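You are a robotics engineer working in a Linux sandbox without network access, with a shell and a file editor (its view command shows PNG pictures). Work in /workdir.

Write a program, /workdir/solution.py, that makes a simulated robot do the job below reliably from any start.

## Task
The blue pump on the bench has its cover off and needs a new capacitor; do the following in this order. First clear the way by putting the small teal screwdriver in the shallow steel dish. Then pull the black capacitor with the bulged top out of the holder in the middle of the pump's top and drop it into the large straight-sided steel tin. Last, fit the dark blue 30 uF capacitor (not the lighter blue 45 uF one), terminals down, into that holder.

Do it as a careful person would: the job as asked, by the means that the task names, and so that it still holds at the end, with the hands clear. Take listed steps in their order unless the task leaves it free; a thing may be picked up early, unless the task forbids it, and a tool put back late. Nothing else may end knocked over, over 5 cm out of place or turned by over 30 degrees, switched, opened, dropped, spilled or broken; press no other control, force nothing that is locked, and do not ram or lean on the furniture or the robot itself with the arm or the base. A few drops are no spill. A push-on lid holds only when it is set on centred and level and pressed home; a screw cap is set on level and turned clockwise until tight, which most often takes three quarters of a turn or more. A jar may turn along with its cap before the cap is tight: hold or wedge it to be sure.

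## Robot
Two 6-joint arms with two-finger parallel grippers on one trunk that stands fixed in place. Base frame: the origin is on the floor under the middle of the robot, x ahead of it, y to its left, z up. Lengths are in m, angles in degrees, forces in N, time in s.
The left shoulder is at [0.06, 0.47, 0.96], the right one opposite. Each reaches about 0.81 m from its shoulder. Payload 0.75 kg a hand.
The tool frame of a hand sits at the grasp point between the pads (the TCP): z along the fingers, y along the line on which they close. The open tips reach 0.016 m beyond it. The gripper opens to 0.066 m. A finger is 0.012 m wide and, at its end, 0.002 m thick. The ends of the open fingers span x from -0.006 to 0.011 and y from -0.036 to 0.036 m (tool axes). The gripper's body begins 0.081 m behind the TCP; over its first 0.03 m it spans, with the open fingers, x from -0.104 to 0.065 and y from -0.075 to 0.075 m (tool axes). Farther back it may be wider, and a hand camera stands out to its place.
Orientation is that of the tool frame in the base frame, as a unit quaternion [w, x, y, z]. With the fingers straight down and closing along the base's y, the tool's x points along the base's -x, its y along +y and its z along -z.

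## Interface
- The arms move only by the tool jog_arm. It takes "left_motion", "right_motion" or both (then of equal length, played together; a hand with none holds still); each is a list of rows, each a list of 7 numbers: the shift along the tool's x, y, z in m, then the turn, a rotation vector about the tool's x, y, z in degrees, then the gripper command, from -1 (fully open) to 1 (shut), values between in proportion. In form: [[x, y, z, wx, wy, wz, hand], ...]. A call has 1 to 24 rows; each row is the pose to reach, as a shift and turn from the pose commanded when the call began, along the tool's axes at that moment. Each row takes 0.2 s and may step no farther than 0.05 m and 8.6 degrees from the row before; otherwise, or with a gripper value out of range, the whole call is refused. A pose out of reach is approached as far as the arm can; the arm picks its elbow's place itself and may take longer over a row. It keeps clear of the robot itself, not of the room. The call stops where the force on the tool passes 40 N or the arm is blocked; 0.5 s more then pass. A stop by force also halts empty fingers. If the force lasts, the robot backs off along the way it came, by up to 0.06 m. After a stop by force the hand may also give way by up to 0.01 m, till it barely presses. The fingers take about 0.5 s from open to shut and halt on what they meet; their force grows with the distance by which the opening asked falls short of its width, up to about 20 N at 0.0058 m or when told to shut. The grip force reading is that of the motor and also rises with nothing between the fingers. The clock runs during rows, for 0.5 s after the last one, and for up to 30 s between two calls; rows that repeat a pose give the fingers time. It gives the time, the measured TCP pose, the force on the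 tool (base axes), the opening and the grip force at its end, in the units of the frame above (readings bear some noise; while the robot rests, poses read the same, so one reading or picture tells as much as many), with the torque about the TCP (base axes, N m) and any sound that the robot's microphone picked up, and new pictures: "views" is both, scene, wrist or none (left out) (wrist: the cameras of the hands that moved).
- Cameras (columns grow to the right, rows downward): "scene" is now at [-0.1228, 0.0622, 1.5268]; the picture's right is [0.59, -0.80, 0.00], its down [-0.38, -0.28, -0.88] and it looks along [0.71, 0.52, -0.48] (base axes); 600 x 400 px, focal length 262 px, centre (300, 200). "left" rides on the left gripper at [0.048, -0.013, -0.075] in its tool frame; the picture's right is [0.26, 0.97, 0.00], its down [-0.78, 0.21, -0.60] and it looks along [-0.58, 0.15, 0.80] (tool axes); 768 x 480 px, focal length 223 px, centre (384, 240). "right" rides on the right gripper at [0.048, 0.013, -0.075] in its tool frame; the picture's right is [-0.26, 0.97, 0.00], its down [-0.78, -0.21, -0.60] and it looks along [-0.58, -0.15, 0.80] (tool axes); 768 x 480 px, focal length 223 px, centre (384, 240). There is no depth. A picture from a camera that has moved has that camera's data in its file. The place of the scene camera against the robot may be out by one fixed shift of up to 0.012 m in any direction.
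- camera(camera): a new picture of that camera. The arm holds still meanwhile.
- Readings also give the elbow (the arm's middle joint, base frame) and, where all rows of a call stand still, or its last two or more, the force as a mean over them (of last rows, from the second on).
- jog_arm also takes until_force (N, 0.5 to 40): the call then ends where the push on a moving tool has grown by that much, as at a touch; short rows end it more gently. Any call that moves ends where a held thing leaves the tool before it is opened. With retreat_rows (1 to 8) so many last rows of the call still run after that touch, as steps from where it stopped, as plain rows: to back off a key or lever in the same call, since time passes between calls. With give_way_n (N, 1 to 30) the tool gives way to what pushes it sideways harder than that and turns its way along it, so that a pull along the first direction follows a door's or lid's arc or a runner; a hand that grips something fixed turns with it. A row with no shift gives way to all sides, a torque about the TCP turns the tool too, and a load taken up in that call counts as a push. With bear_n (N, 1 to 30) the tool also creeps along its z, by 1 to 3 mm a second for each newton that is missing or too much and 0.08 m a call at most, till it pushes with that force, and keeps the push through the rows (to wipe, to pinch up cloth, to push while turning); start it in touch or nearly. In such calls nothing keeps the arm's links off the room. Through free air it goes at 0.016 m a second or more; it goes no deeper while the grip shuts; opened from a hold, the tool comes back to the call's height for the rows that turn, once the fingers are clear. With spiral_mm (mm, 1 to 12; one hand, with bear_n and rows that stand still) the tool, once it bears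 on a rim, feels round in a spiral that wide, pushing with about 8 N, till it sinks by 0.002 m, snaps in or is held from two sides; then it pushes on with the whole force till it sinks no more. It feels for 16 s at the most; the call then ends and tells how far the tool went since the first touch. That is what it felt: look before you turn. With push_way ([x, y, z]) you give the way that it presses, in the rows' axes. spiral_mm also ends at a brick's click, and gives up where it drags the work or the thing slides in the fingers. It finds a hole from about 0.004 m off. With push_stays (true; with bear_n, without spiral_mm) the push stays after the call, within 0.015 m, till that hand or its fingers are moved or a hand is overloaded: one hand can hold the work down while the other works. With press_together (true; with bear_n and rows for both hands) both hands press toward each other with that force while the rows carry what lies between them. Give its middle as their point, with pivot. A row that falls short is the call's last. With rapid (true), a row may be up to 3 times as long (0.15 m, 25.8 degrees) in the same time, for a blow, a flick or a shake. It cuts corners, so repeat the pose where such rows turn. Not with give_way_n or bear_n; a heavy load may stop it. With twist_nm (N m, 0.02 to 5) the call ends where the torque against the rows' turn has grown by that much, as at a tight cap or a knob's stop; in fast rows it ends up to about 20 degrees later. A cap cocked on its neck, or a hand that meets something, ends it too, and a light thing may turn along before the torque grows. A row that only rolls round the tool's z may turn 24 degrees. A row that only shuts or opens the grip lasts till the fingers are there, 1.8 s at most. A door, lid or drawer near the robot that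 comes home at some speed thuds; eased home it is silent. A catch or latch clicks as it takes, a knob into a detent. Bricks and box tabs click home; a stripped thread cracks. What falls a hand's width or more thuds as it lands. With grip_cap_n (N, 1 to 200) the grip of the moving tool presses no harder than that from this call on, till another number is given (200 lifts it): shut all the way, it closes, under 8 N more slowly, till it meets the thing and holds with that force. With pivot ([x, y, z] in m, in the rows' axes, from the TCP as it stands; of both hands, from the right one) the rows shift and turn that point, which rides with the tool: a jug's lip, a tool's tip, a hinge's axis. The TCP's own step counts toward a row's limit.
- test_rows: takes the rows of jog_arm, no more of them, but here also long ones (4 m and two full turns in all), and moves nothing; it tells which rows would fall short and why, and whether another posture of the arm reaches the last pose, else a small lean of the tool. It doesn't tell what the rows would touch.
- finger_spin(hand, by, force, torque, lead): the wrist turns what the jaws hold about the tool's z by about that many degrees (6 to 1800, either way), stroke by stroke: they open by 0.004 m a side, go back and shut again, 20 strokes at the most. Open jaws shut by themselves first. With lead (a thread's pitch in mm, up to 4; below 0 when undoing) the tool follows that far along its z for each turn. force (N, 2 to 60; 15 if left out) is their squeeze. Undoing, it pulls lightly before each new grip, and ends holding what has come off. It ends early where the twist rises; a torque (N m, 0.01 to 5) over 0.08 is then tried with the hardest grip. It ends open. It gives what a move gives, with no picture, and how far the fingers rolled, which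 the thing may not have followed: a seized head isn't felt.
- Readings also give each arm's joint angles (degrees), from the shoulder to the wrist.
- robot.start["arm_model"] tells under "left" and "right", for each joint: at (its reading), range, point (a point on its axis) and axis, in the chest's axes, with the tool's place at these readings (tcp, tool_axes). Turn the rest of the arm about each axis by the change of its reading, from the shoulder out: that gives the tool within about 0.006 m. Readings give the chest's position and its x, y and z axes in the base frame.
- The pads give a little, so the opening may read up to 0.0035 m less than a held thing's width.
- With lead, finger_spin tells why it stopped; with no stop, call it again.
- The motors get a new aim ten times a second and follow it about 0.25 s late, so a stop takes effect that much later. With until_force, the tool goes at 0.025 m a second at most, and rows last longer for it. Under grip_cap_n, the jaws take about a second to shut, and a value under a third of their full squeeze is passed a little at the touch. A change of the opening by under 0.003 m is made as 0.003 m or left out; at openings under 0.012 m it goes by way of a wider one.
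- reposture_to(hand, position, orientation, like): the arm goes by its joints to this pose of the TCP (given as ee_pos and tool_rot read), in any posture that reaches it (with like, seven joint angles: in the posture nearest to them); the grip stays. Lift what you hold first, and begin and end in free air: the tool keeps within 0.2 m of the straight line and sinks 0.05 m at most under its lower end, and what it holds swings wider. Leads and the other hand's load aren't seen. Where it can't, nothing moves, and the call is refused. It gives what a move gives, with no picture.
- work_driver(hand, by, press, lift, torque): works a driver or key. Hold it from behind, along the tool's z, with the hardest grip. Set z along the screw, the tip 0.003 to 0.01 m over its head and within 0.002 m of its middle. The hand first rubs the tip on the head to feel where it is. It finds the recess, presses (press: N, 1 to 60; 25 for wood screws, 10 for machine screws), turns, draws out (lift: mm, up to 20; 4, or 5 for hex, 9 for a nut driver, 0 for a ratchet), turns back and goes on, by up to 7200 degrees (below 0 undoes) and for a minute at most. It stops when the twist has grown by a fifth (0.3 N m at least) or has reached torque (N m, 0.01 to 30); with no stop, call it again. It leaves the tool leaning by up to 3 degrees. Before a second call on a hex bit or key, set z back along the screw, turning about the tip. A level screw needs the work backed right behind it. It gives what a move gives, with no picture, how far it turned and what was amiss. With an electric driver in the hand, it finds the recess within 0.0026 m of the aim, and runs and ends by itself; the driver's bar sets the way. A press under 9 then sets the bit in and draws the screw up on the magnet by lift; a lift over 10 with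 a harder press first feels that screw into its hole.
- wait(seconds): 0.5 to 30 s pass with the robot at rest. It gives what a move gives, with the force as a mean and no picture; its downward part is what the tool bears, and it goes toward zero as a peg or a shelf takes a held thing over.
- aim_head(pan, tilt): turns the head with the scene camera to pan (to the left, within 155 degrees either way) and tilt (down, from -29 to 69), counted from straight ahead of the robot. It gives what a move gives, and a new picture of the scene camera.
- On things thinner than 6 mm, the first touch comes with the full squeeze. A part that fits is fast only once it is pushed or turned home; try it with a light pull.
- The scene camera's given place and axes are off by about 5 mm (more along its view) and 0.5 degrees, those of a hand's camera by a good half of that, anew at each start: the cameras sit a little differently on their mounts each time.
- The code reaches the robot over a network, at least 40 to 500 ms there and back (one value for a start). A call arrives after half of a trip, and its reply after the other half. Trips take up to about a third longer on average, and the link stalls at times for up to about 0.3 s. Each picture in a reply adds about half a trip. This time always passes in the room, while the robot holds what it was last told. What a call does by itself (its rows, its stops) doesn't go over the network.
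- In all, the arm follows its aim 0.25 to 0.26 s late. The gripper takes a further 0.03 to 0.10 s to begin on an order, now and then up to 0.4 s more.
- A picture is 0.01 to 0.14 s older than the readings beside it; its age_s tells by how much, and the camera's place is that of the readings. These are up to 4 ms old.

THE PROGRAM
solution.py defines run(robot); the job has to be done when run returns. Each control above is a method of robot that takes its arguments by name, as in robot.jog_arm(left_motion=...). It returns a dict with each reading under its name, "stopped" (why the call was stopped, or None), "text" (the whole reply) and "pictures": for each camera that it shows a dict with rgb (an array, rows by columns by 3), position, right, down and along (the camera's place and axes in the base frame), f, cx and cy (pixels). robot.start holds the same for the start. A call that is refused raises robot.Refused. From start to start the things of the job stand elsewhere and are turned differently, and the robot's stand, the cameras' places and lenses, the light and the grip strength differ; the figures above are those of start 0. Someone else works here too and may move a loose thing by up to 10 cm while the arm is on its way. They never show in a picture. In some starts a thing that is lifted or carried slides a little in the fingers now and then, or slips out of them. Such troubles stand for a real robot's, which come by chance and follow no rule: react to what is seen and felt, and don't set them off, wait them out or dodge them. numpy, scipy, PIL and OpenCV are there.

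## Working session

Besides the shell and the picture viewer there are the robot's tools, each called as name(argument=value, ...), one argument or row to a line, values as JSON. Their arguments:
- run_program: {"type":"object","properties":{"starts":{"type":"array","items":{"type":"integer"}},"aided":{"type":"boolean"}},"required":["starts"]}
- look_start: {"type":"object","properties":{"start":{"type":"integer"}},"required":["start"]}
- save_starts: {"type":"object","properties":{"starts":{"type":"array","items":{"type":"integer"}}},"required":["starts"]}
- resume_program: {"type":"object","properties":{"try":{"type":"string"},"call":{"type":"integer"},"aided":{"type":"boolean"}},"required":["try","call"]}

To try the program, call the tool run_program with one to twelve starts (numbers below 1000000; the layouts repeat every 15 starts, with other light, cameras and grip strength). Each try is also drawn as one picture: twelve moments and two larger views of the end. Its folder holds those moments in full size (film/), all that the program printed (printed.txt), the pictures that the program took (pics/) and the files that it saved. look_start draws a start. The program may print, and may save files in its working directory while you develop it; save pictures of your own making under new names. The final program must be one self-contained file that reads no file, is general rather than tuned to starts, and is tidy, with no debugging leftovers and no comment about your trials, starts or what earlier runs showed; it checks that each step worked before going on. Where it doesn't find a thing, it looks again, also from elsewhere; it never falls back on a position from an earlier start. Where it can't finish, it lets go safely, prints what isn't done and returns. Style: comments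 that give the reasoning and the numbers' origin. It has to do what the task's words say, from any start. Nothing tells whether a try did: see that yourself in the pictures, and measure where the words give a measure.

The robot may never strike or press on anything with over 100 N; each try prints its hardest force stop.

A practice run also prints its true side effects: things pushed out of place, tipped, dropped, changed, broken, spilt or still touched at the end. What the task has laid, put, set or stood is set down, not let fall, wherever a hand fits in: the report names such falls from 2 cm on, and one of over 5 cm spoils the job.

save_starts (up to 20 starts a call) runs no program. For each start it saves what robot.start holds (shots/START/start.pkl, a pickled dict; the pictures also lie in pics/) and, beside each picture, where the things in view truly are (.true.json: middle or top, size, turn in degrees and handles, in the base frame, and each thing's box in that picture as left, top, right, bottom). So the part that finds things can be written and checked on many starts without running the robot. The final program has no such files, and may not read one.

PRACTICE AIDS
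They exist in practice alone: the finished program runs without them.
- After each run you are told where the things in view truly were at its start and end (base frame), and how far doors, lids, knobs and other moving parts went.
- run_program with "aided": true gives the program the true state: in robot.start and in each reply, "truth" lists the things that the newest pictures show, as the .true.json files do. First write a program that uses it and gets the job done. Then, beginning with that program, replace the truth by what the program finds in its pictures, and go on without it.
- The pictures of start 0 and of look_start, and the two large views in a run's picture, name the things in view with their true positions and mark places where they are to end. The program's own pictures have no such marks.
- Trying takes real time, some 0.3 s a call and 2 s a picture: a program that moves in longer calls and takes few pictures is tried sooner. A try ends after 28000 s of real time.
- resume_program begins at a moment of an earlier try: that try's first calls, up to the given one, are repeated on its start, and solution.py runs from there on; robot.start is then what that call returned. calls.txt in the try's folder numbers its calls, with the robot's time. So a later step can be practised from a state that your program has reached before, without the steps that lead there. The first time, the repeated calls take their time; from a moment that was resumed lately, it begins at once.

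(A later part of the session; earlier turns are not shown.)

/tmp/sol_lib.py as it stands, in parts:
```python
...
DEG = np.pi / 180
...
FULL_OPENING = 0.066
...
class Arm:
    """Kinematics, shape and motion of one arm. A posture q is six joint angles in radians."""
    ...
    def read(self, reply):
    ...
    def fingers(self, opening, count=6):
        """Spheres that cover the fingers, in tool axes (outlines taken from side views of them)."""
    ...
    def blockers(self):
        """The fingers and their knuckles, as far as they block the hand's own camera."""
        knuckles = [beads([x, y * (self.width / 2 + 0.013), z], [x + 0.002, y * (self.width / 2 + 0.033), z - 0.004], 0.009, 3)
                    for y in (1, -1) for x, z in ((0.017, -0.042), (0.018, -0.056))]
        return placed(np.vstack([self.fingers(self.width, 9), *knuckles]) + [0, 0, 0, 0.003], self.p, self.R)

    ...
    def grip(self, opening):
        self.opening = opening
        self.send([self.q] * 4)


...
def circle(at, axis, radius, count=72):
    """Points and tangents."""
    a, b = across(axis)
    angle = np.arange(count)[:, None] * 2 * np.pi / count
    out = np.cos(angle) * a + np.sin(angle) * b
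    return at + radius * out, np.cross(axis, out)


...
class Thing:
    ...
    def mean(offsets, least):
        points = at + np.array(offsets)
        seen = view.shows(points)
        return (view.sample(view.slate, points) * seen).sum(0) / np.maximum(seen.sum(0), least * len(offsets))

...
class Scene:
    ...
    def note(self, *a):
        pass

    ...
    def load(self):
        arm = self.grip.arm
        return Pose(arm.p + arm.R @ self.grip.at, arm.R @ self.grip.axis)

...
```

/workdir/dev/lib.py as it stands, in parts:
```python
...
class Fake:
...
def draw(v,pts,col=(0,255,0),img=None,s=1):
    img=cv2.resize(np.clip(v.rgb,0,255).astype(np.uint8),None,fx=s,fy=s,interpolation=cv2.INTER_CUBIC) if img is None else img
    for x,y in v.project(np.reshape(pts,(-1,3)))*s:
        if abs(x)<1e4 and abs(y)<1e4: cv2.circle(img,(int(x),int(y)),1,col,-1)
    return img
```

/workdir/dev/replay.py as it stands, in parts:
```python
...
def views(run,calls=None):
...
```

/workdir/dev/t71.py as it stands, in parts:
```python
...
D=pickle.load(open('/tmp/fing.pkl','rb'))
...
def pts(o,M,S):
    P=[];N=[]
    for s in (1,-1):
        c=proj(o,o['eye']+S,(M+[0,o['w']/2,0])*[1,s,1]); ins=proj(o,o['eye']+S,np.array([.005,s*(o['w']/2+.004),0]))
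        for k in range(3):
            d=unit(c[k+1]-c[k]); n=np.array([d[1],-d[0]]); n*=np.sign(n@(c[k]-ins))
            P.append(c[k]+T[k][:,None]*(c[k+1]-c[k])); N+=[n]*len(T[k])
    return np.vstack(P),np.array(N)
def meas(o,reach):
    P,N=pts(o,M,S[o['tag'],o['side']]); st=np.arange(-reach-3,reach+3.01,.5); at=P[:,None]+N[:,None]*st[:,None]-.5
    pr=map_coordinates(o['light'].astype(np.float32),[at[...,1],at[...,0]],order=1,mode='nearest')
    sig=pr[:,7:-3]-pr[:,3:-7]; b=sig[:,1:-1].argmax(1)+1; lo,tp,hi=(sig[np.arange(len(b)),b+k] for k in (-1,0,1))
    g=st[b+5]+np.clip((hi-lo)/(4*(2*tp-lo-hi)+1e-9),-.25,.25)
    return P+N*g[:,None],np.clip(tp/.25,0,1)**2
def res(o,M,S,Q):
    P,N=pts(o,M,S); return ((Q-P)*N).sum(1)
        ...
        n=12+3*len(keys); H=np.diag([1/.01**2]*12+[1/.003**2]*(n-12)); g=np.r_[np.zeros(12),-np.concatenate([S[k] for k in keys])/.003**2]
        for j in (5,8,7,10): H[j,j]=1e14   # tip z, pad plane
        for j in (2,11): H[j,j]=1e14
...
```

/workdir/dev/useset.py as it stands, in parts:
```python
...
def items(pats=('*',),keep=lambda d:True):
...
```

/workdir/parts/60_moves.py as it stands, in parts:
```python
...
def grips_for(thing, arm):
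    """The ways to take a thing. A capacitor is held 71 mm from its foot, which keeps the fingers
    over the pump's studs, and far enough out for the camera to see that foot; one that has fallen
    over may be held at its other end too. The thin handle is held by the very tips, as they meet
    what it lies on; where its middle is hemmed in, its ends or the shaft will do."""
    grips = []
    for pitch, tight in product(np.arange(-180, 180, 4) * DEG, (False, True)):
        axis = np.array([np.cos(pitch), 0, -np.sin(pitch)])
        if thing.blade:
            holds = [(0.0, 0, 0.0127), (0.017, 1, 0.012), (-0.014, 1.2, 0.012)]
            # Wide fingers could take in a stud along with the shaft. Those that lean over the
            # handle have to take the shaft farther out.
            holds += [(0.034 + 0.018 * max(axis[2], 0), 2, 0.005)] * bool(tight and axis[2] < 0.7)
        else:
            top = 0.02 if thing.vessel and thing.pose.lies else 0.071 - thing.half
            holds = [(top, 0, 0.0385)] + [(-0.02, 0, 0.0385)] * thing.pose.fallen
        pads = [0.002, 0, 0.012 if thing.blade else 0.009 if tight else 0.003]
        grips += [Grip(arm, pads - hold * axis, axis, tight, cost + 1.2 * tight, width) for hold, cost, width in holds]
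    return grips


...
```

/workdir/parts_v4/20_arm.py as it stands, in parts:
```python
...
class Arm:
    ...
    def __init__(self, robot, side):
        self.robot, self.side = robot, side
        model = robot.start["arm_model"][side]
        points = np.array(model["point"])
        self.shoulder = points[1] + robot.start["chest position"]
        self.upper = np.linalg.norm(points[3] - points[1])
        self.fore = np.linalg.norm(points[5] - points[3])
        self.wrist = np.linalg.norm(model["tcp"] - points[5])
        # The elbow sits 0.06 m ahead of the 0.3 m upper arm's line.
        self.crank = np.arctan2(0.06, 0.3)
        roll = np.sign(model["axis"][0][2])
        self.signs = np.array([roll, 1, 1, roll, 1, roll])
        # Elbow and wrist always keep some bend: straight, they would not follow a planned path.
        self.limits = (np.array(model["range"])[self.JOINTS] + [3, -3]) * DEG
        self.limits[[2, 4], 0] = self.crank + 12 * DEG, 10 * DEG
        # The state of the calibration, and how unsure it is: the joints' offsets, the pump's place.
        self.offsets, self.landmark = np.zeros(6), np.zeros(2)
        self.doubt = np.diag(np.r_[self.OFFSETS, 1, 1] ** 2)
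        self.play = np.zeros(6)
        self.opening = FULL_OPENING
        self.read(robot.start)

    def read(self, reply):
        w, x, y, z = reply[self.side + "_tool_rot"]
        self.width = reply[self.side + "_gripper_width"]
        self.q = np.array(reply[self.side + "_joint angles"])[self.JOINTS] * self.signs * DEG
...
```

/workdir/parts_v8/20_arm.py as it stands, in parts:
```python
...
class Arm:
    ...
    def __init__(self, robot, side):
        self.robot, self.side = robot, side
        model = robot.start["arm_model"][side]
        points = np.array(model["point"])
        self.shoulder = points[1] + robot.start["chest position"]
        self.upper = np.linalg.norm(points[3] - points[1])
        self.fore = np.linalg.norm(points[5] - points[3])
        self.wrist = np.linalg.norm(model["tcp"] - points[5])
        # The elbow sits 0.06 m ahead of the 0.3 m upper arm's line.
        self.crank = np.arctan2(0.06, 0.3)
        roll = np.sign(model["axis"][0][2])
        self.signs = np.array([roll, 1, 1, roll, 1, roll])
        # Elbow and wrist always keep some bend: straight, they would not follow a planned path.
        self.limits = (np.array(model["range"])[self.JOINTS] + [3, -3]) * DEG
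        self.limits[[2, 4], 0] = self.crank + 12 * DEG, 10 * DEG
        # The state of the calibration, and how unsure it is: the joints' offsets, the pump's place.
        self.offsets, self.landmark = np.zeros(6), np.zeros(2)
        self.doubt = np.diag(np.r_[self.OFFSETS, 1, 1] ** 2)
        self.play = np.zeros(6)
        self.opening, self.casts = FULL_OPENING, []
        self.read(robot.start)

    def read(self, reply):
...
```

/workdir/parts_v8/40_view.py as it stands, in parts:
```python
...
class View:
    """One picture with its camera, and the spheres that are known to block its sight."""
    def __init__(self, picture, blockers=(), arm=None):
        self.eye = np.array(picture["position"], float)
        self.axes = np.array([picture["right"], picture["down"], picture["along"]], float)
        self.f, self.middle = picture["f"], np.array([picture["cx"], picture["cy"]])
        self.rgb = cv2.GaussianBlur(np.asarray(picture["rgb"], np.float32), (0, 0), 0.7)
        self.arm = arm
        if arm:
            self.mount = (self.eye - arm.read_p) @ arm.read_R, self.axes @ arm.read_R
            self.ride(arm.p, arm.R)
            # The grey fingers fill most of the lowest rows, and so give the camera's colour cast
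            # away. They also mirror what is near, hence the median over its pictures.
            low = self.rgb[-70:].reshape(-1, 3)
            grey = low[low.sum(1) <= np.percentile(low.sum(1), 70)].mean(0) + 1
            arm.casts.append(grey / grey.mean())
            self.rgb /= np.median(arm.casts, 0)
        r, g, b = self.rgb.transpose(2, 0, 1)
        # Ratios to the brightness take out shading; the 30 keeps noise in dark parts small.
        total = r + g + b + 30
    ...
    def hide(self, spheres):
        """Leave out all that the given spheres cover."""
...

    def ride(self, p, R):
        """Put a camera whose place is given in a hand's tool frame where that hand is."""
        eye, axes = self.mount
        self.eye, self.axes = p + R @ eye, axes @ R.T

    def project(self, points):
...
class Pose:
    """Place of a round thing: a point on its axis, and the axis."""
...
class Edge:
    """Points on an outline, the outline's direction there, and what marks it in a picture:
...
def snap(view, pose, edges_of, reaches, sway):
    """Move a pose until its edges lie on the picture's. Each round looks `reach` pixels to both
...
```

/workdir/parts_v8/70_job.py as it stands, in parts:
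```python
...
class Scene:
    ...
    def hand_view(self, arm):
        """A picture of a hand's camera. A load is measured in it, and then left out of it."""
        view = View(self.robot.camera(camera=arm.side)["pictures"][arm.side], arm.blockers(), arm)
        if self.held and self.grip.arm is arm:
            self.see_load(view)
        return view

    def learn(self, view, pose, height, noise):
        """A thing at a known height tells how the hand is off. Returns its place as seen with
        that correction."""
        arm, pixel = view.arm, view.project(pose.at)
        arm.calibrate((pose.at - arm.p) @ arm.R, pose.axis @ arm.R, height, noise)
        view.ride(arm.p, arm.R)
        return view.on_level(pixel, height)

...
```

```bash
cd /workdir && cat > dev/t72.py <<'E'
exec(open('/workdir/dev/t71.py').read().split("for reach in (20")[0])
M,S=pickle.load(open('/tmp/fingfit.pkl','rb'))
for side in ('left','right'):
  for w in (.066,.032):
    R=[]
    for o in D:
        if o['side']==side and abs(o['w']-w)<.002:
            Q,_=meas(o,5); R.append(res(o,M,S[o['tag'],o['side']],Q))
    print(side,w,len(R)); r=np.round(np.median(R,0),1)
    for a in (r[:16],r[16:20],r[20:36],r[36:52],r[52:56],r[56:]): print('  ',a)
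ims=[]
for o in (D[0],D[5],D[72],[o for o in D if o['tag']=='032_start3' and o['w']<.04][0]):
    im=np.clip(np.sqrt(np.maximum(np.exp(o['light'].astype(np.float32))/3-10,0)/255)*255,0,255).astype(np.uint8); im=cv2.resize(np.dstack([im]*3),None,fx=2,fy=2,interpolation=cv2.INTER_CUBIC)
    for x,y in pts(o,M,S[o['tag'],o['side']])[0]*2: cv2.circle(im,(int(x),int(y)),2,(255,0,0),-1)
    ims.append(im[280:760,384:1152])
cv2.imwrite('pics/m.png',np.vstack([np.hstack(ims[:2]),np.hstack(ims[2:])])[...,::-1])
E
python3 -m dev.t72 | tail -28
```

```text
left 0.066 100
   [ 0.1  0.1  0.1  0.1  0.1  0.   0.   0.   0.   0.1  0.1 -0.1 -0.1 -0.2 -0.3 -0.8]
   [ 0.  -0.1 -0.2 -0.3]
   [0.  0.1 0.1 0.1 0.1 0.1 0.1 0.1 0.1 0.2 0.1 0.2 0.1 0.2 0.1 0.3]
   [-0.1 -0.1 -0.1 -0.1 -0.1 -0.1 -0.  -0.  -0.1 -0.  -0.  -0.  -0.1 -0.  -0.  -0.1]
   [2.6 2.5 2.5 2.2]
   [ 2.1  1.6  1.2  0.5  0.2 -0.3 -0.8 -1.1 -1.6 -1.8 -2.5 -2.8 -3.3 -3.7 -4.1 -4.4]
left 0.032 17
   [ 0.6  0.6  0.5  0.6  0.5  0.5  0.4  0.4  0.4  0.3  0.4  0.4  0.2  0.2  0.  -0. ]
   [-0.2 -0.4 -0.6 -0.7]
   [-0.7 -1.  -1.4 -1.8 -1.9 -2.1 -2.4 -2.8 -3.1 -3.5 -3.4 -3.9 -4.3 -4.3 -4.6 -4.9]
   [0.7 0.8 0.9 0.7 0.7 0.6 0.8 0.7 0.6 0.7 0.5 0.5 0.5 0.6 0.4 0.4]
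   [2.  1.8 1.7 1.9]
   [ 0.9  0.2 -1.5 -2.4 -2.2 -2.8 -3.6 -3.4 -4.7 -4.8 -4.3 -4.  -1.2 -3.  -0.4 -1.1]
right 0.066 48
   [ 0.1 -0.  -0.1 -0.1 -0.1 -0.  -0.  -0.1 -0.  -0.  -0.1 -0.1 -0.1  0.  -0.  -0. ]
   [1.3 1.3 1.2 1. ]
   [ 0.7  0.3 -0.4 -0.4 -0.8 -1.4 -1.7 -1.9 -2.3 -2.3 -2.5 -3.2 -4.1 -4.4 -4.3 -4.7]
   [-0.1  0.1  0.   0.   0.   0.   0.   0.  -0.  -0.1 -0.1 -0.2 -0.7 -0.4 -1.9 -1. ]
   [-0.1 -0.1 -0.4 -0.4]
   [-0.   0.   0.   0.   0.  -0.   0.1  0.1 -0.  -0.   0.  -0.  -0.   0.1  0.1  0.1]
right 0.032 6
   [0.3 0.3 0.2 0.2 0.4 0.1 0.4 0.2 0.3 0.2 0.3 0.3 0.2 0.2 0.2 0.3]
   [2.6 1.8 1.6 2.5]
   [ 1.5  1.  -1.4 -2.6 -3.2 -4.  -4.5 -4.2 -4.6 -5.2 -5.  -4.8 -4.8 -1.3 -2.7 -1.9]
   [ 0.6  0.6  0.3  0.7  0.5  0.4  0.4  0.5  0.6  0.6  0.7  0.5  0.3 -2.1  0.8  0.5]
   [-0.6 -0.8 -0.7 -0.8]
   [-0.7 -1.  -1.5 -1.6 -1.7 -2.1 -2.4 -2.9 -3.1 -3.5 -3.8 -4.2 -4.5 -4.8 -5.2 -5.2]
```

```bash
cd /workdir && sed -i 's/for j in (5,8,7,10): H/for j in (5,8): H/' dev/t71.py && python3 -m dev.t71 | tail -12 && python3 -m dev.t72 | tail -28
```

```text
8 0.2536049665294699 0.8893874643874644 [[15.4, 19.9, -22.0], [8.7, 0.1, 16.0], [-1.4, -0.0, 16.0], [-19.8, 5.0, -35.0]]
5 0.24045437995077285 0.9174501424501424 [[15.4, 19.9, -22.0], [8.7, 0.1, 16.0], [-1.4, -0.0, 16.0], [-19.8, 5.0, -35.0]]
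3 0.23040476192640358 0.9398148148148148 [[15.4, 20.0, -22.0], [8.8, 0.1, 16.0], [-1.3, -0.1, 16.0], [-19.7, 5.0, -35.0]]
3 0.22929554133819952 0.9398860398860399 [[15.4, 19.9, -22.0], [8.8, 0.1, 16.0], [-1.3, -0.1, 16.0], [-19.7, 5.0, -35.0]]
2 0.22782459001888533 0.9495014245014245 [[15.4, 19.9, -22.0], [8.8, 0.1, 16.0], [-1.3, -0.0, 16.0], [-19.7, 5.0, -35.0]]
2 0.22758515416634445 0.9481481481481482 [[15.4, 19.9, -22.0], [8.8, 0.1, 16.0], [-1.3, -0.0, 16.0], [-19.7, 5.0, -35.0]]
[ 0.   0.1  0.   0.  -0.  -0.  -0.  -0.1 -0.1 -0.1 -0.1 -0.1 -0.1 -0.1 -0.1 -0.5  0.1  0.  -0.1 -0.1 -0.   0.  -0.   0.   0.   0.   0.  -0.   0.  -0.  -0.   0.   0.  -0.   0.   0.  -0.  -0.1 -0.
 -0.   0.   0.   0.1  0.1  0.1  0.1  0.1  0.1  0.2  0.2  0.2  0.1  0.1  0.1  0.1  0.   0.   0.   0.1  0.   0.   0.   0.   0.   0.  -0.  -0.  -0.  -0.  -0.   0.   0. ]
left [ 0.18 -0.21 -0.48] [2.3  1.72 2.3 ] [5.74 3.79 5.59]
right [-0.21 -0.07  0.54] [2.82 2.13 2.5 ] [5.47 4.93 7.32]
{('031_start10', 'left'): [-1.5, 2.1, -1.4], ('031_start13', 'left'): [-3.6, 3.7, 2.6], ('031_start14', 'left'): [1.8, -0.4, 0.5], ('031_start14', 'right'): [-3.9, -1.4, 0.4], ('032_start0', 'left'): [-1.1, -1.7, 2.2], ('032_start12', 'left'): [5.7, -1.8, -5.6], ('032_start12', 'right'): [4.8, 3.9, -4.1], ('032_start3', 'left'): [0.5, -2.9, -1.5], ('032_start3', 'right'): [-5.1, -2.8, 7.3], ('032_start4', 'left'): [1.5, -0.7, 2.9], ('032_start7', 'left'): [-2.7, 1.1, -2.7], ('032_start8', 'left'): [2.0, 2.0, -1.7]}
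[0.65 0.75 0.79 0.81 0.81 0.82 0.82 0.82 0.85 0.85 0.86 0.86 0.86 0.86 0.86 0.86 0.88 0.88 0.88 0.88]
left 0.066 100
   [ 0.2  0.1  0.1  0.1  0.   0.  -0.  -0.1 -0.1 -0.1 -0.1 -0.2 -0.4 -0.5 -0.5 -1.1]
   [ 0.   0.  -0.1 -0.1]
   [ 0.   0.1  0.   0.   0.   0.   0.   0.   0.  -0.   0.   0.   0.   0.   0.   0.1]
   [-0.  -0.   0.   0.   0.1  0.1  0.2  0.2  0.2  0.2  0.2  0.2  0.3  0.3  0.3  0.2]
   [0.1 0.2 0.1 0.1]
   [0.1 0.1 0.1 0.1 0.1 0.  0.  0.  0.  0.  0.  0.1 0.1 0.  0.1 0.1]
left 0.032 17
   [-0.1 -0.1 -0.1 -0.1 -0.1 -0.1 -0.3 -0.2 -0.3 -0.3 -0.3 -0.3 -0.2 -0.2 -0.4 -0.2]
   [ 0.1 -0.  -0.1 -0.2]
   [-0.1 -0.1 -0.1 -0.1  0.  -0.  -0.1 -0.2 -0.2 -0.3 -0.2 -0.4 -0.3 -0.2 -0.1 -0.1]
   [-0.2 -0.2 -0.  -0.2 -0.  -0.   0.1  0.3  0.4  0.4  0.5  0.5  0.5  0.6  0.7  0.8]
   [0.1 0.1 0.1 0.1]
   [-0.1 -0.  -3.7 -0.4 -0.2 -0.4 -0.5 -0.5 -0.4 -0.3 -0.4 -0.3 -0.4 -0.5 -0.2 -0.2]
right 0.066 48
   [-0.1 -0.  -0.  -0.  -0.1 -0.   0.   0.1 -0.   0.1  0.1  0.   0.1  0.1  0.2  0.1]
   [0. 0. 0. 0.]
   [-0.1 -0.  -0.1 -0.1 -0.  -0.1 -0.  -0.  -0.  -0.1 -0.  -0.1  0.  -0.  -0.  -0. ]
   [ 0.2  0.   0.1  0.   0.1  0.  -0.1 -0.  -0.1 -0.1 -0.2 -0.2 -2.9 -0.8 -3.  -1.6]
   [0.1 0.2 0.2 0. ]
   [ 0.   0.1  0.   0.  -0.   0.  -0.  -0.   0.  -0.1 -0.  -0.1 -0.1 -0.  -0.  -0. ]
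right 0.032 6
   [-0.7 -0.6 -0.4 -0.4 -0.4 -0.1 -0.3 -0.1  0.  -0.1  0.1  0.1  0.2  0.4  0.5  0.7]
   [ 0.3  0.1 -0.   0.3]
   [ 0.1  0.1 -1.8 -2.7  0.   0.1  0.  -0.3 -0.2 -0.2 -0.3 -0.2 -0.2 -0.  -0.1 -0.1]
   [-0.3  0.2  0.   0.7 -0.1 -0.  -0.3 -0.3 -0.2 -0.3 -0.1 -0.3 -0.3 -0.3  0.5  0.2]
   [ 0.1 -0.1 -0.1 -0. ]
   [-0.   0.2  0.1  0.1  0.1  0.1 -0.1 -0.2 -0.4 -0.3 -0.3 -0.4 -0.5 -0.5 -0.4 -0.6]
```

```bash
cd /workdir && python3 - <<'E'
from dev.ed import sub
sub('20',"""        self.opening, self.casts = FULL_OPENING, []
        self.read(robot.start)
""","""        self.opening = FULL_OPENING
        self.read(robot.start)
        # The camera's place in tool axes; what each of its pictures tells of that, and of its colour cast.
        self.eye = (robot.start["pictures"][side]["position"] - self.read_p) @ self.read_R
        self.eyes, self.casts = [], []
""")
sub('40',"""            self.mount = (self.eye - arm.read_p) @ arm.read_R, self.axes @ arm.read_R
            self.ride(arm.p, arm.R)
""","""            self.mount = self.axes @ arm.read_R
            self.ride()
""")
sub('40','''    def ride(self, p, R):
        """Put a camera whose place is given in a hand's tool frame where that hand is."""
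        eye, axes = self.mount
        self.eye, self.axes = p + R @ eye, axes @ R.T
''','''    def ride(self):
        """Put a hand's camera where that hand is now taken to be."""
        self.eye, self.axes = self.arm.p + self.arm.R @ self.arm.eye, self.mount @ self.arm.R.T
''')
sub('70',"view.ride(arm.p, arm.R)","view.ride()")
sub('70','''        """A picture of a hand's camera. A load is measured in it, and then left out of it."""
        view = View(self.robot.camera(camera=arm.side)["pictures"][arm.side], arm.blockers(), arm)
        if self.held and self.grip.arm is arm:
''','''        """A picture of a hand's camera. That sits up to 7 mm off its given place, so it is measured
        against the empty fingers. A load is measured in the picture, and then left out of it."""
        view = View(self.robot.camera(camera=arm.side)["pictures"][arm.side], arm=arm)
        if arm.opening and (fingers := find_fingers(view, arm)).fit > 0.6:
            arm.eyes.append((view.eye - fingers.at) @ arm.R)
            arm.eye = np.median(arm.eyes, 0)
            self.note("eye", fingers.fit, arm.eyes[-1] * 1000)
            view.ride()
        view.hide(arm.blockers())
        if self.held and self.grip.arm is arm:
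''')
open('parts/40_view.py','a').write('''

# The corners of a finger's outline in tool axes, with y counted from its pad; fitted to pictures.
FINGER = np.array([[0.0145, 0.0172, -0.017], [0.0088, 0, 0.016], [-0.0013, 0, 0.016], [-0.0197, 0.005, -0.035]])


def find_fingers(view, arm):
    """Where the TCP seems to be, by the fingers' outlines. They are darker than nearly all else."""
    def edges(at, _):
        for side in (1, -1):
            corners = at + (FINGER + [0, arm.width / 2, 0]) * [1, side, 1] @ arm.R.T
            for a, b, count in zip(corners, corners[1:], (16, 4, 16)):
                points = np.linspace(a, b, count + 2)[1:-1]
                yield Edge(points, np.tile(b - a, (count, 1)), corners.mean(0), view.dark, 0.25)
    return snap(view, Pose(arm.p, arm.R[:, 2]), edges, (20, 14, 8, 4, 2), 0.01 * DEG)
''')
sub('60',"pads = [0.002, 0, 0.012 if thing.blade else 0.009 if tight else 0.003]","pads = [0.003, 0, 0.0115 if thing.blade else 0.009 if tight else 0.003]")
E
cat > dev/t73.py <<'E'
"""find_fingers from the given mount, on all empty-hand pictures."""
import pickle,glob,time
from dev.lib import *
M,S=pickle.load(open('/tmp/fingfit.pkl','rb'))
R=[]
def one(tag,arm,pic):
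    v=View(pic,arm=arm); t=time.time(); f=find_fingers(v,arm); t=time.time()-t
    e=(v.eye-f.at)@arm.R-[.04808,.0128*(1 if arm.side=='right' else -1),-.0742]
    if (tag,arm.side) in S: R.append((tag,arm.side,arm.width,f.fit,(e-S[tag,arm.side])*1000,t))
for d in sorted(glob.glob('shots/*/start.pkl')):
    o=pickle.load(open(d,'rb'))
    for side in ('left','right'): one(d.split('/')[1],Arm(Fake(o),side),o['pictures'][side])
for run in sorted(glob.glob('runs/03[12]_*')):
    log=pickle.load(open(run+'/r_log.pkl','rb')); arms={s:Arm(Fake(log[0][2]),s) for s in ('left','right')}; cmd={}
    for name,kw,o in log:
        if name=='jog_arm':
            for k in kw:
                if k.endswith('_motion'): cmd[k[:-7]]=kw[k][-1][6]; arms[k[:-7]].read(o)
        if name=='camera' and cmd.get(kw['camera'],-1)<.9: one(run[5:],arms[kw['camera']],o['pictures'][kw['camera']])
fit=np.array([r[3] for r in R]); E=np.array([r[4] for r in R]); n=np.linalg.norm(E,axis=1)
print(len(R),np.percentile(fit,[0,2,10,50]),np.mean([r[5] for r in R]))
for lo in (0,.5,.6,.7,.8): print(lo,(fit>lo).sum(),np.percentile(n[fit>lo],[50,90,99,100]))
for r,x in zip(R,n):
    if x>2 : print(r[:5])
E
python3 -m dev.t73
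```

```text
354 [0.4  0.61 0.76 0.9 ] 0.012987335522969564
0 354 [ 0.32  0.81  6.91 16.32]
0.5 353 [ 0.32  0.8   6.25 10.62]
0.6 347 [ 0.31  0.75  5.32 10.62]
0.7 337 [ 0.3   0.75  5.4  10.62]
0.8 296 [ 0.31  0.75  5.76 10.62]
('108', 'right', 0.066, np.float32(0.85718155), array([ 0.72,  0.4 , -2.8 ]))
('112', 'right', 0.066, np.float32(0.9614781), array([ 1.76,  1.78, -6.35]))
('031_start10', 'left', 0.0611, np.float32(0.5790015), array([ 0.65, -0.07,  2.96]))
('031_start13', 'left', 0.0605, np.float32(0.53369015), array([ 0.8 , -0.05,  5.33]))
('031_start14', 'right', 0.061, np.float32(0.5612152), array([ 0.59, -0.08,  2.15]))
('032_start12', 'right', 0.0319, np.float32(0.8015956), array([-2.15, -1.19,  5.15]))
('032_start12', 'right', 0.0319, np.float32(0.7929406), array([-1.9 , -1.3 ,  4.28]))
('032_start7', 'left', 0.061, np.float32(0.54454005), array([ 0.48, -0.1 ,  3.26]))
('032_start7', 'left', 0.066, np.float32(0.5711248), array([0.98, 0.4 , 5.18]))
('032_start8', 'left', 0.032, np.float32(0.8611111), array([-3.65,  1.72,  9.82]))
('032_start8', 'left', 0.032, np.float32(0.8611111), array([-3.83,  1.7 ,  9.48]))
('032_start8', 'left', 0.0319, np.float32(0.40101373), array([ -0.61,  -0.37, -16.31]))
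('032_start8', 'left', 0.0661, np.float32(0.55600625), array([1.2 , 0.48, 6.87]))
```

```bash
cd /workdir && cat > dev/t74.py <<'E'
import pickle,glob,time
from dev.lib import *
M,S=pickle.load(open('/tmp/fingfit.pkl','rb'))
ims=[]
def one(tag,arm,pic):
    v=View(pic,arm=arm); f=find_fingers(v,arm)
    im=cv2.resize((np.sqrt(np.clip(v.rgb,0,255)/255)*255).astype(np.uint8),None,fx=2,fy=2,interpolation=cv2.INTER_CUBIC)
    ref=v.eye-arm.R@(S[tag,arm.side]+[.04808,.0128*(1 if arm.side=='right' else -1),-.0742])
    for at,col in ((f.at,(255,0,0)),(ref,(0,255,0))):
        for side in (1,-1):
            c=at+(FINGER+[0,arm.width/2,0])*[1,side,1]@arm.R.T
            for a,b in zip(c,c[1:]): im=draw(v,np.linspace(a,b,12),col,im,2)
    ims.append(im[300:780,384:1152])
for t in ('108','112'):
    o=pickle.load(open(f'shots/{t}/start.pkl','rb')); one(t,Arm(Fake(o),'right'),o['pictures']['right'])
for run,sd,w in (('032_start8','left',.032),('032_start7','left',.066)):
    log=pickle.load(open('runs/'+run+'/r_log.pkl','rb')); arm=Arm(Fake(log[0][2]),sd); cmd=-1
    for name,kw,o in log:
        if sd+'_motion' in kw: cmd=kw[sd+'_motion'][-1][6]; arm.read(o)
        if name=='camera' and kw['camera']==sd and cmd<.9 and abs(arm.width-w)<.001:
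            v=View(o['pictures'][sd],arm=arm); f=find_fingers(v,arm)
            if abs(f.fit-.8611)<.001 and w<.04 or abs(f.fit-.5711)<.001: one(run,arm,o['pictures'][sd]); break
cv2.imwrite('pics/m.png',np.vstack([np.hstack(ims[:2]),np.hstack(ims[2:])])[...,::-1])
E
python3 -m dev.t74
```

```text
(no output)
```

View /workdir/pics/m.png

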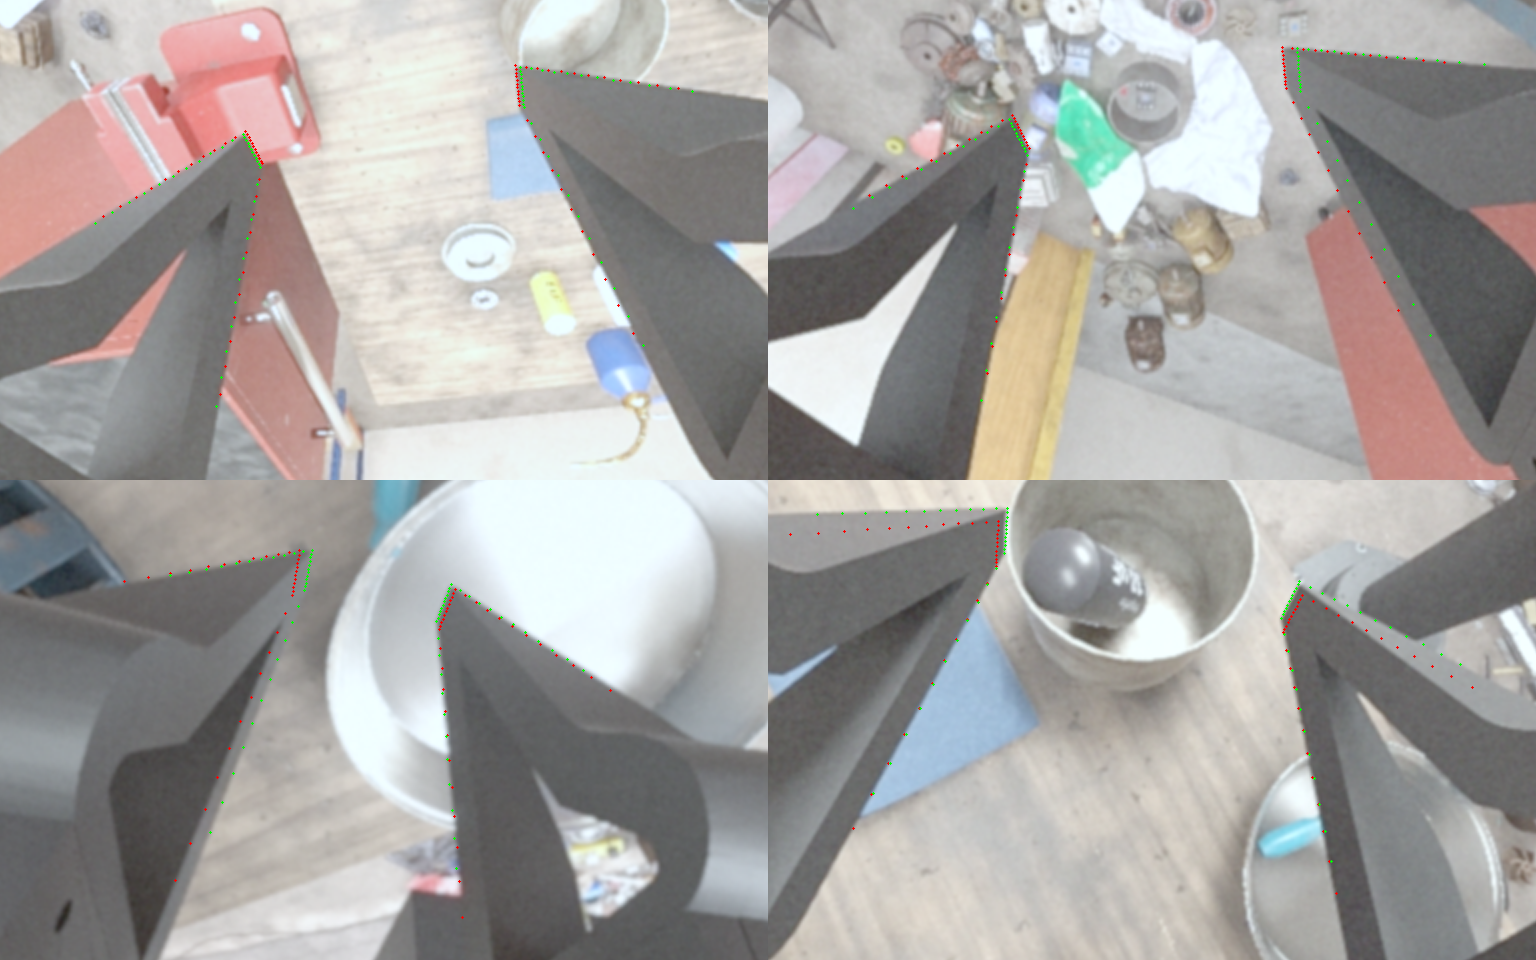

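```bash
cd /workdir && python3 - <<'E'
from dev.replay import *
for run in sorted(glob.glob('runs/03[012]_*')):
    log=pickle.load(open(run+'/r_log.pkl','rb')); vs={}
    for v in views(run): vs[v.arm.side]=v.arm
    for s,arm in vs.items():
        a=Arm(Fake(log[0][2]),s); View(log[0][2]['pictures'][s],arm=a); m=np.median(arm.casts,0)
        print(run[5:],s,len(arm.casts),'start',np.round((a.casts[0]/m-1)*100,1),'first',np.round((arm.casts[0]/m-1)*100,1))
E
```

```text
030_start1 left 30 start [ 5.2  0.6 -6. ] first [ 0.3  0.5 -0.7]
030_start1 right 31 start [ 6.8 -1.2 -6.3] first [-0.9  0.   0.7]
030_start10 left 65 start [ 6.2 -1.8 -6.1] first [ 0.2  0.4 -0.7]
030_start11 left 45 start [ 8.3 -2.3 -7.1] first [ 1.9 -0.1 -2.2]
030_start14 left 50 start [ 2.9  0.2 -3.7] first [ 0.4 -0.2 -0.4]
030_start14 right 37 start [ 5.4 -1.3 -5.1] first [-0.9 -0.2  1.1]
030_start6 left 57 start [ 3.9  0.3 -4.2] first [-0.4  0.3  0.2]
030_start6 right 37 start [ 3.2 -1.1 -2.7] first [-0.6  0.5 -0.3]
030_start7 left 42 start [ 4.3 -1.  -4.1] first [-1.4  1.3  0.2]
031_start10 left 38 start [ 4.9 -1.4 -5.3] first [-1.1  0.8  0.2]
031_start13 left 98 start [ 8.2 -2.  -6.3] first [ 1.3  0.  -1.4]
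031_start14 left 40 start [ 3.2  0.3 -4.1] first [ 0.7 -0.1 -0.7]
031_start14 right 35 start [ 5.5 -1.2 -5. ] first [-0.7 -0.2  1. ]
032_start0 left 54 start [ 7.7 -1.9 -5.9] first [ 0.8  0.1 -0.9]
032_start12 left 32 start [ 4.7 -0.4 -4.5] first [ 0.4  0.1 -0.3]
032_start12 right 28 start [ 3.4 -1.  -2.7] first [ 6.6 -2.2 -5. ]
032_start3 left 22 start [ 3.3  0.4 -3.9] first [-0.3 -0.   0.3]
032_start3 right 18 start [ 9.4 -1.6 -8.6] first [ 0.1 -0.  -0. ]
032_start4 left 36 start [ 2.7 -0.  -3.3] first [ 0.3  0.2 -0.4]
032_start7 left 28 start [ 4.8 -1.9 -3.8] first [-0.8  0.2  0.6]
032_start8 left 63 start [ 6.9 -2.1 -5.6] first [-0.2  0.1  0.2]
```

```bash
cd /workdir && python3 - <<'E'
from dev.ed import sub
sub('40','''def find_fingers(view, arm):
    """Where the TCP seems to be, by the fingers' outlines. They are darker than nearly all else."""
''','''def locate_camera(view, arm):
    """A hand's camera sits up to 7 mm off its given place, enough to miss the screwdriver by. The
    outlines of the open fingers tell where it is to half a millimetre. Fits that have caught
    their shading instead meet under 0.6 of the points."""
''')
sub('40','''    return snap(view, Pose(arm.p, arm.R[:, 2]), edges, (20, 14, 8, 4, 2), 0.01 * DEG)
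''','''
    if arm.width > 0.055:
        tcp = snap(view, Pose(arm.p, arm.R[:, 2]), edges, (20, 14, 8, 4, 2), 0.01 * DEG)
        if tcp.fit > 0.7:
            arm.eyes.append((view.eye - tcp.at) @ arm.R)
            arm.eye = np.median(arm.eyes, 0)
''')
sub('70','''        """A picture of a hand's camera. That sits up to 7 mm off its given place, so it is measured
        against the empty fingers. A load is measured in the picture, and then left out of it."""
        view = View(self.robot.camera(camera=arm.side)["pictures"][arm.side], arm=arm)
        if arm.opening and (fingers := find_fingers(view, arm)).fit > 0.6:
            arm.eyes.append((view.eye - fingers.at) @ arm.R)
            arm.eye = np.median(arm.eyes, 0)
            self.note("eye", fingers.fit, arm.eyes[-1] * 1000)
            view.ride()
        view.hide(arm.blockers())
''','''        """A picture of a hand's camera. A load is measured in it, and then left out of it."""
        view = View(self.robot.camera(camera=arm.side)["pictures"][arm.side], arm.blockers(), arm)
        locate_camera(view, arm)
        view.ride()
''')
sub('70','''        self.arms = [Arm(robot, "left"), Arm(robot, "right")]
''','''        self.arms = [Arm(robot, "left"), Arm(robot, "right")]
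        for arm in self.arms:
            locate_camera(View(robot.start["pictures"][arm.side]), arm)
''')
# the fingers themselves are blocked out of a view, so they are measured first
sub('70','''        view = View(self.robot.camera(camera=arm.side)["pictures"][arm.side], arm.blockers(), arm)
        locate_camera(view, arm)
        view.ride()
''','''        view = View(self.robot.camera(camera=arm.side)["pictures"][arm.side], arm=arm)
        locate_camera(view, arm)
        view.ride()
        view.hide(arm.blockers())
''')
E
cat dev/sim.py dev/mc.py; python3 - <<'E'
from dev.replay import *
for run in sorted(glob.glob('runs/03[12]_*')):
    log=pickle.load(open(run+'/r_log.pkl','rb')); arms={s:Arm(Fake(log[0][2]),s) for s in ('left','right')}
    for s,a in arms.items(): locate_camera(View(log[0][2]['pictures'][s]),a)
    for name,kw,o in log:
        for s,a in arms.items():
            if s+'_motion' in kw: a.read(o)
            if name=='camera' and kw['camera']==s: locate_camera(View(o['pictures'][s],arm=a),a)
    for s,a in arms.items():
        e=np.array(a.eyes)*1000
        if len(e)>1: print(run[5:],s,len(e),np.round(a.eye*1000,1),'first',np.round(e[0]-a.eye*1000,1),'max',np.round(np.abs(e-a.eye*1000).max(0),1))
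E
```

```text
"""Kinematic stand-in: perfect arms, vision replaced by the truth. Tests planning on all layouts."""
import json,time,copy,sys
from dev.lib import *
import sol_lib
def truth(k): return {t['name']:t for t in json.load(open(f'/workdir/shots/{k}/pics/000_scene.true.json'))['things']}
class Sim:
    class Refused(Exception): pass
    def __init__(s,k): s.start=pickle.load(open(f'/workdir/shots/{k}/start.pkl','rb')); s.rows=0; s.gap=1
def setq(arm,q): arm.q=np.array(q); arm.read_p,arm.read_R=arm.p,arm.R=arm.frames(q)[2:]
def setup(k,seed=None):
    r=Sim(k); job=Job(r); T=truth(k); rng=np.random.default_rng(seed)
    def send(arm,goals,**o):
        if job.deck is not None and getattr(job,'cur',None):
            sh=arm.hand(arm.width); sh=sh[sh[:,2]<-.06]; room=job.room()
            for q in goals:
                g=room.clearances(arm.body(q,sh))[:len(sh)]
                if job.held: r.out=min(getattr(r,'out',9),(arm.pose(q)[0]-job.deck)@room.back)
                if g.min()<r.gap: r.gap=g.min(); r.part=sh[g.argmin(),:3]
        r.rows+=len(goals); setq(arm,goals[-1]); arm.width=arm.opening if arm.opening else 2*job.cur.radius-.0015
    Arm.send=send
    if 'bulged capacitor' in T: job.deck=at_height(T['bulged capacitor']['centre'],DECK); job.yaw=np.array((T['bulged capacitor']['yaw']-130)*DEG)
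    else: job.deck=np.array([.389,.841,DECK]); job.yaw=np.array(45*DEG)
    job.dish.at=at_height(T['nut dish']['centre'],DISH_TOP); job.tin.at=at_height(T['scrap tin']['centre'],TIN_TOP)
    job.old.pose=job.old.resting(job.deck-HOLDER_DEPTH*UP,UP); job.new.pose=job.new.resting(at_height(T[CAP]['centre'],BENCH),UP)
    job.driver.pose=Pose(job.deck+about_z(job.yaw)@[-.0235,-.049,.0068],-level(job.yaw))
    return job,r
def play(job,r):
    out=[]; t0=time.process_time()
    def see_thing(arm,thing,half):
        z=job.level_under(thing.pose.at); ax=thing.pose.axis
        if z==DECK and not thing.blade: thing.pose=thing.resting(job.deck-HOLDER_DEPTH*UP,UP)
        else: thing.pose=thing.resting(at_height(thing.pose.at,z),UP if ax[2]>.7 else unit(ax*[1,1,0]+1e-9))
    job.see_thing=see_thing
    for n in ('see_site','hand_view'): setattr(job,n,lambda *a:None)
    job.insert=lambda thing,yaw: job.arm.slide(job.arm.p-.059*UP)
    plan=job.plan; plans=[]
    def pl(thing,*a):
        o=plan(thing,*a)
        if not job.held: plans.append(o)
        return o
    job.plan=pl
    fetch=job.fetch
    def fe(thing):
        fetch(thing); take,put=plans[-1]
        d=lambda R:'%d/%d'%(bearing(R[:,2])/DEG,np.arcsin(-R[2,2])/DEG*(1 if R[2,0]>0 else -1))
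        out.append('%s %s %s>%s %.1f+%.1f%s'%(thing.name[:3],take.grip.arm.side[0],d(take.R),d(put.R),take.cost,put.cost,' d%d'%(put.drop*1e3) if put.site.final else ' via %s'%put.site.spot[:2]))
    job.fetch=fe
    def rec(thing,t): raise KeyError(t)
    job.recover=rec
    try:
        job.head_view=lambda *a:None; g=job.lookouts(); next(g); next(g)
        for t in job.things: job.cur=t; r.gap=1; job.deliver(t); out[-1]+=' g%d%s'%(r.gap*1e3,np.round(r.part*100).astype(int) if r.gap<.025 else '')
        for a in job.arms: job.park(a)
    except (Trouble,KeyError) as e: out.append('!!! '+str(e))
    return ' | '.join(out)+' out %.2f rows %d cpu %.0f'%(getattr(r,'out',9),r.rows,time.process_time()-t0)
if __name__=='__main__':
  for k in map(int,sys.argv[1:]) if sys.argv[1:] else range(15):
    print(k,play(*setup(k)),flush=True)
"""Random resting poses: is there a plan?  mc.py what n layouts..."""
from dev.sim import *
what,n=sys.argv[1],int(sys.argv[2]); rng=np.random.default_rng(1)
def sample(job):
    th={'d':job.driver,'o':job.old,'n':job.new}[what[0]]
    if th is not job.driver: job.driver.pose=job.driver.resting(at_height(job.dish.at,DISH_FLOOR),level(np.array(0.)))
    if th is job.new: job.old.pose=job.old.resting(at_height(job.tin.at,TIN_FLOOR),UP)
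    room=job.room(without=th)
    while True:
        ax=level(np.array(rng.uniform(-np.pi,np.pi)))
        if what[1]=='d': at=job.deck+np.r_[rng.uniform(-.07,.07,2),0]; ok=apart(at+.008*ax*bool(th.blade),job.deck)<.07
        elif what[1]=='s': at=at_height(job.dish.at,DISH_FLOOR)+np.r_[rng.uniform(-.06,.06,2),0]; ok=job.vessel_under(at) is job.dish
        else: at=at_height(job.deck+about_z(job.yaw)@[rng.uniform(-.2,.1),rng.uniform(-.4,.15),0],BENCH); ok=job.vessel_under(at) is None and apart(at,job.deck)>.09
        p=th.resting(at,ax); sp=th.spheres(p.at,p.axis)
        g=(room.from_posts(sp[:,:3]+.0005*UP)-sp[:,3]).min()
        if ok and g>-.0001: th.pose=p; return th,(room.from_posts(sp[:,:3]+.012*UP)-sp[:,3]).min()
tot=bad=0
for k in map(int,sys.argv[3:]):
    for i in range(n):
        job,r=setup(k); th,g=sample(job); p=th.pose; t=time.process_time(); loc=about_z(-job.yaw)@(p.at-job.deck); head='%d uv %s hd %d gap %d'%(k,np.round(loc[:2]*1000).astype(int),(bearing(p.axis)-job.yaw+np.pi)%(2*np.pi)/DEG-180,g*1e3)
        tot+=1
        try:
            take,put=job.plan(th); g=take.grip
            if os.environ.get('V'): print(head,g.arm.side[0],'hold %.3f'%(-(g.at-[.002,0,.012])@g.axis),'tight'*g.tight,'pitch %d'%(np.arcsin(-take.R[2,2])/DEG),'%.1f+%.1f'%(take.cost,put.cost),'' if put.site.final else 'relay','%.0fs'%(time.process_time()-t),flush=True)
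        except Trouble: bad+=1; print(head,'NONE %.0fs'%(time.process_time()-t),flush=True)
print(bad,'of',tot)
031_start10 left 16 [ 46.6 -10.8 -75.6] first [0.2 0.2 0. ] max [0.2 0.3 0.3]
031_start13 left 16 [ 44.4  -9.3 -71.6] first [0.2 0.4 0.3] max [0.2 0.4 0.4]
031_start14 left 22 [ 49.9 -13.3 -73.5] first [-0.1  0.2  0.5] max [0.3 0.3 0.5]
031_start14 right 21 [ 44.2  11.4 -74.1] first [-0. -0.  0.] max [0.4 0.3 0.7]
032_start0 left 52 [ 47.  -14.3 -71.9] first [-0.  -0.1 -0.1] max [0.2 0.3 0.4]
032_start12 left 13 [ 53.9 -14.6 -80. ] first [0.  0.1 0.2] max [0.1 0.4 0.3]
032_start12 right 17 [ 53.   16.6 -79. ] first [-0.1  0.2  0.2] max [0.2 0.3 0.4]
032_start3 left 19 [ 48.6 -15.7 -75.7] first [0.  0.1 0.4] max [0.4 0.5 1.2]
032_start3 right 17 [ 42.9   9.9 -67. ] first [0.1 0.2 0. ] max [0.1 0.5 0.4]
032_start4 left 18 [ 49.6 -13.6 -71.3] first [ 0.   0.1 -0.1] max [0.3 0.1 0.3]
032_start7 left 11 [ 45.1 -11.9 -77.1] first [0.6 0.1 0.3] max [0.6 0.2 0.3]
032_start8 left 38 [ 50.  -11.1 -75.9] first [ 0.2  0.4 -0. ] max [0.3 0.6 0.5]
```

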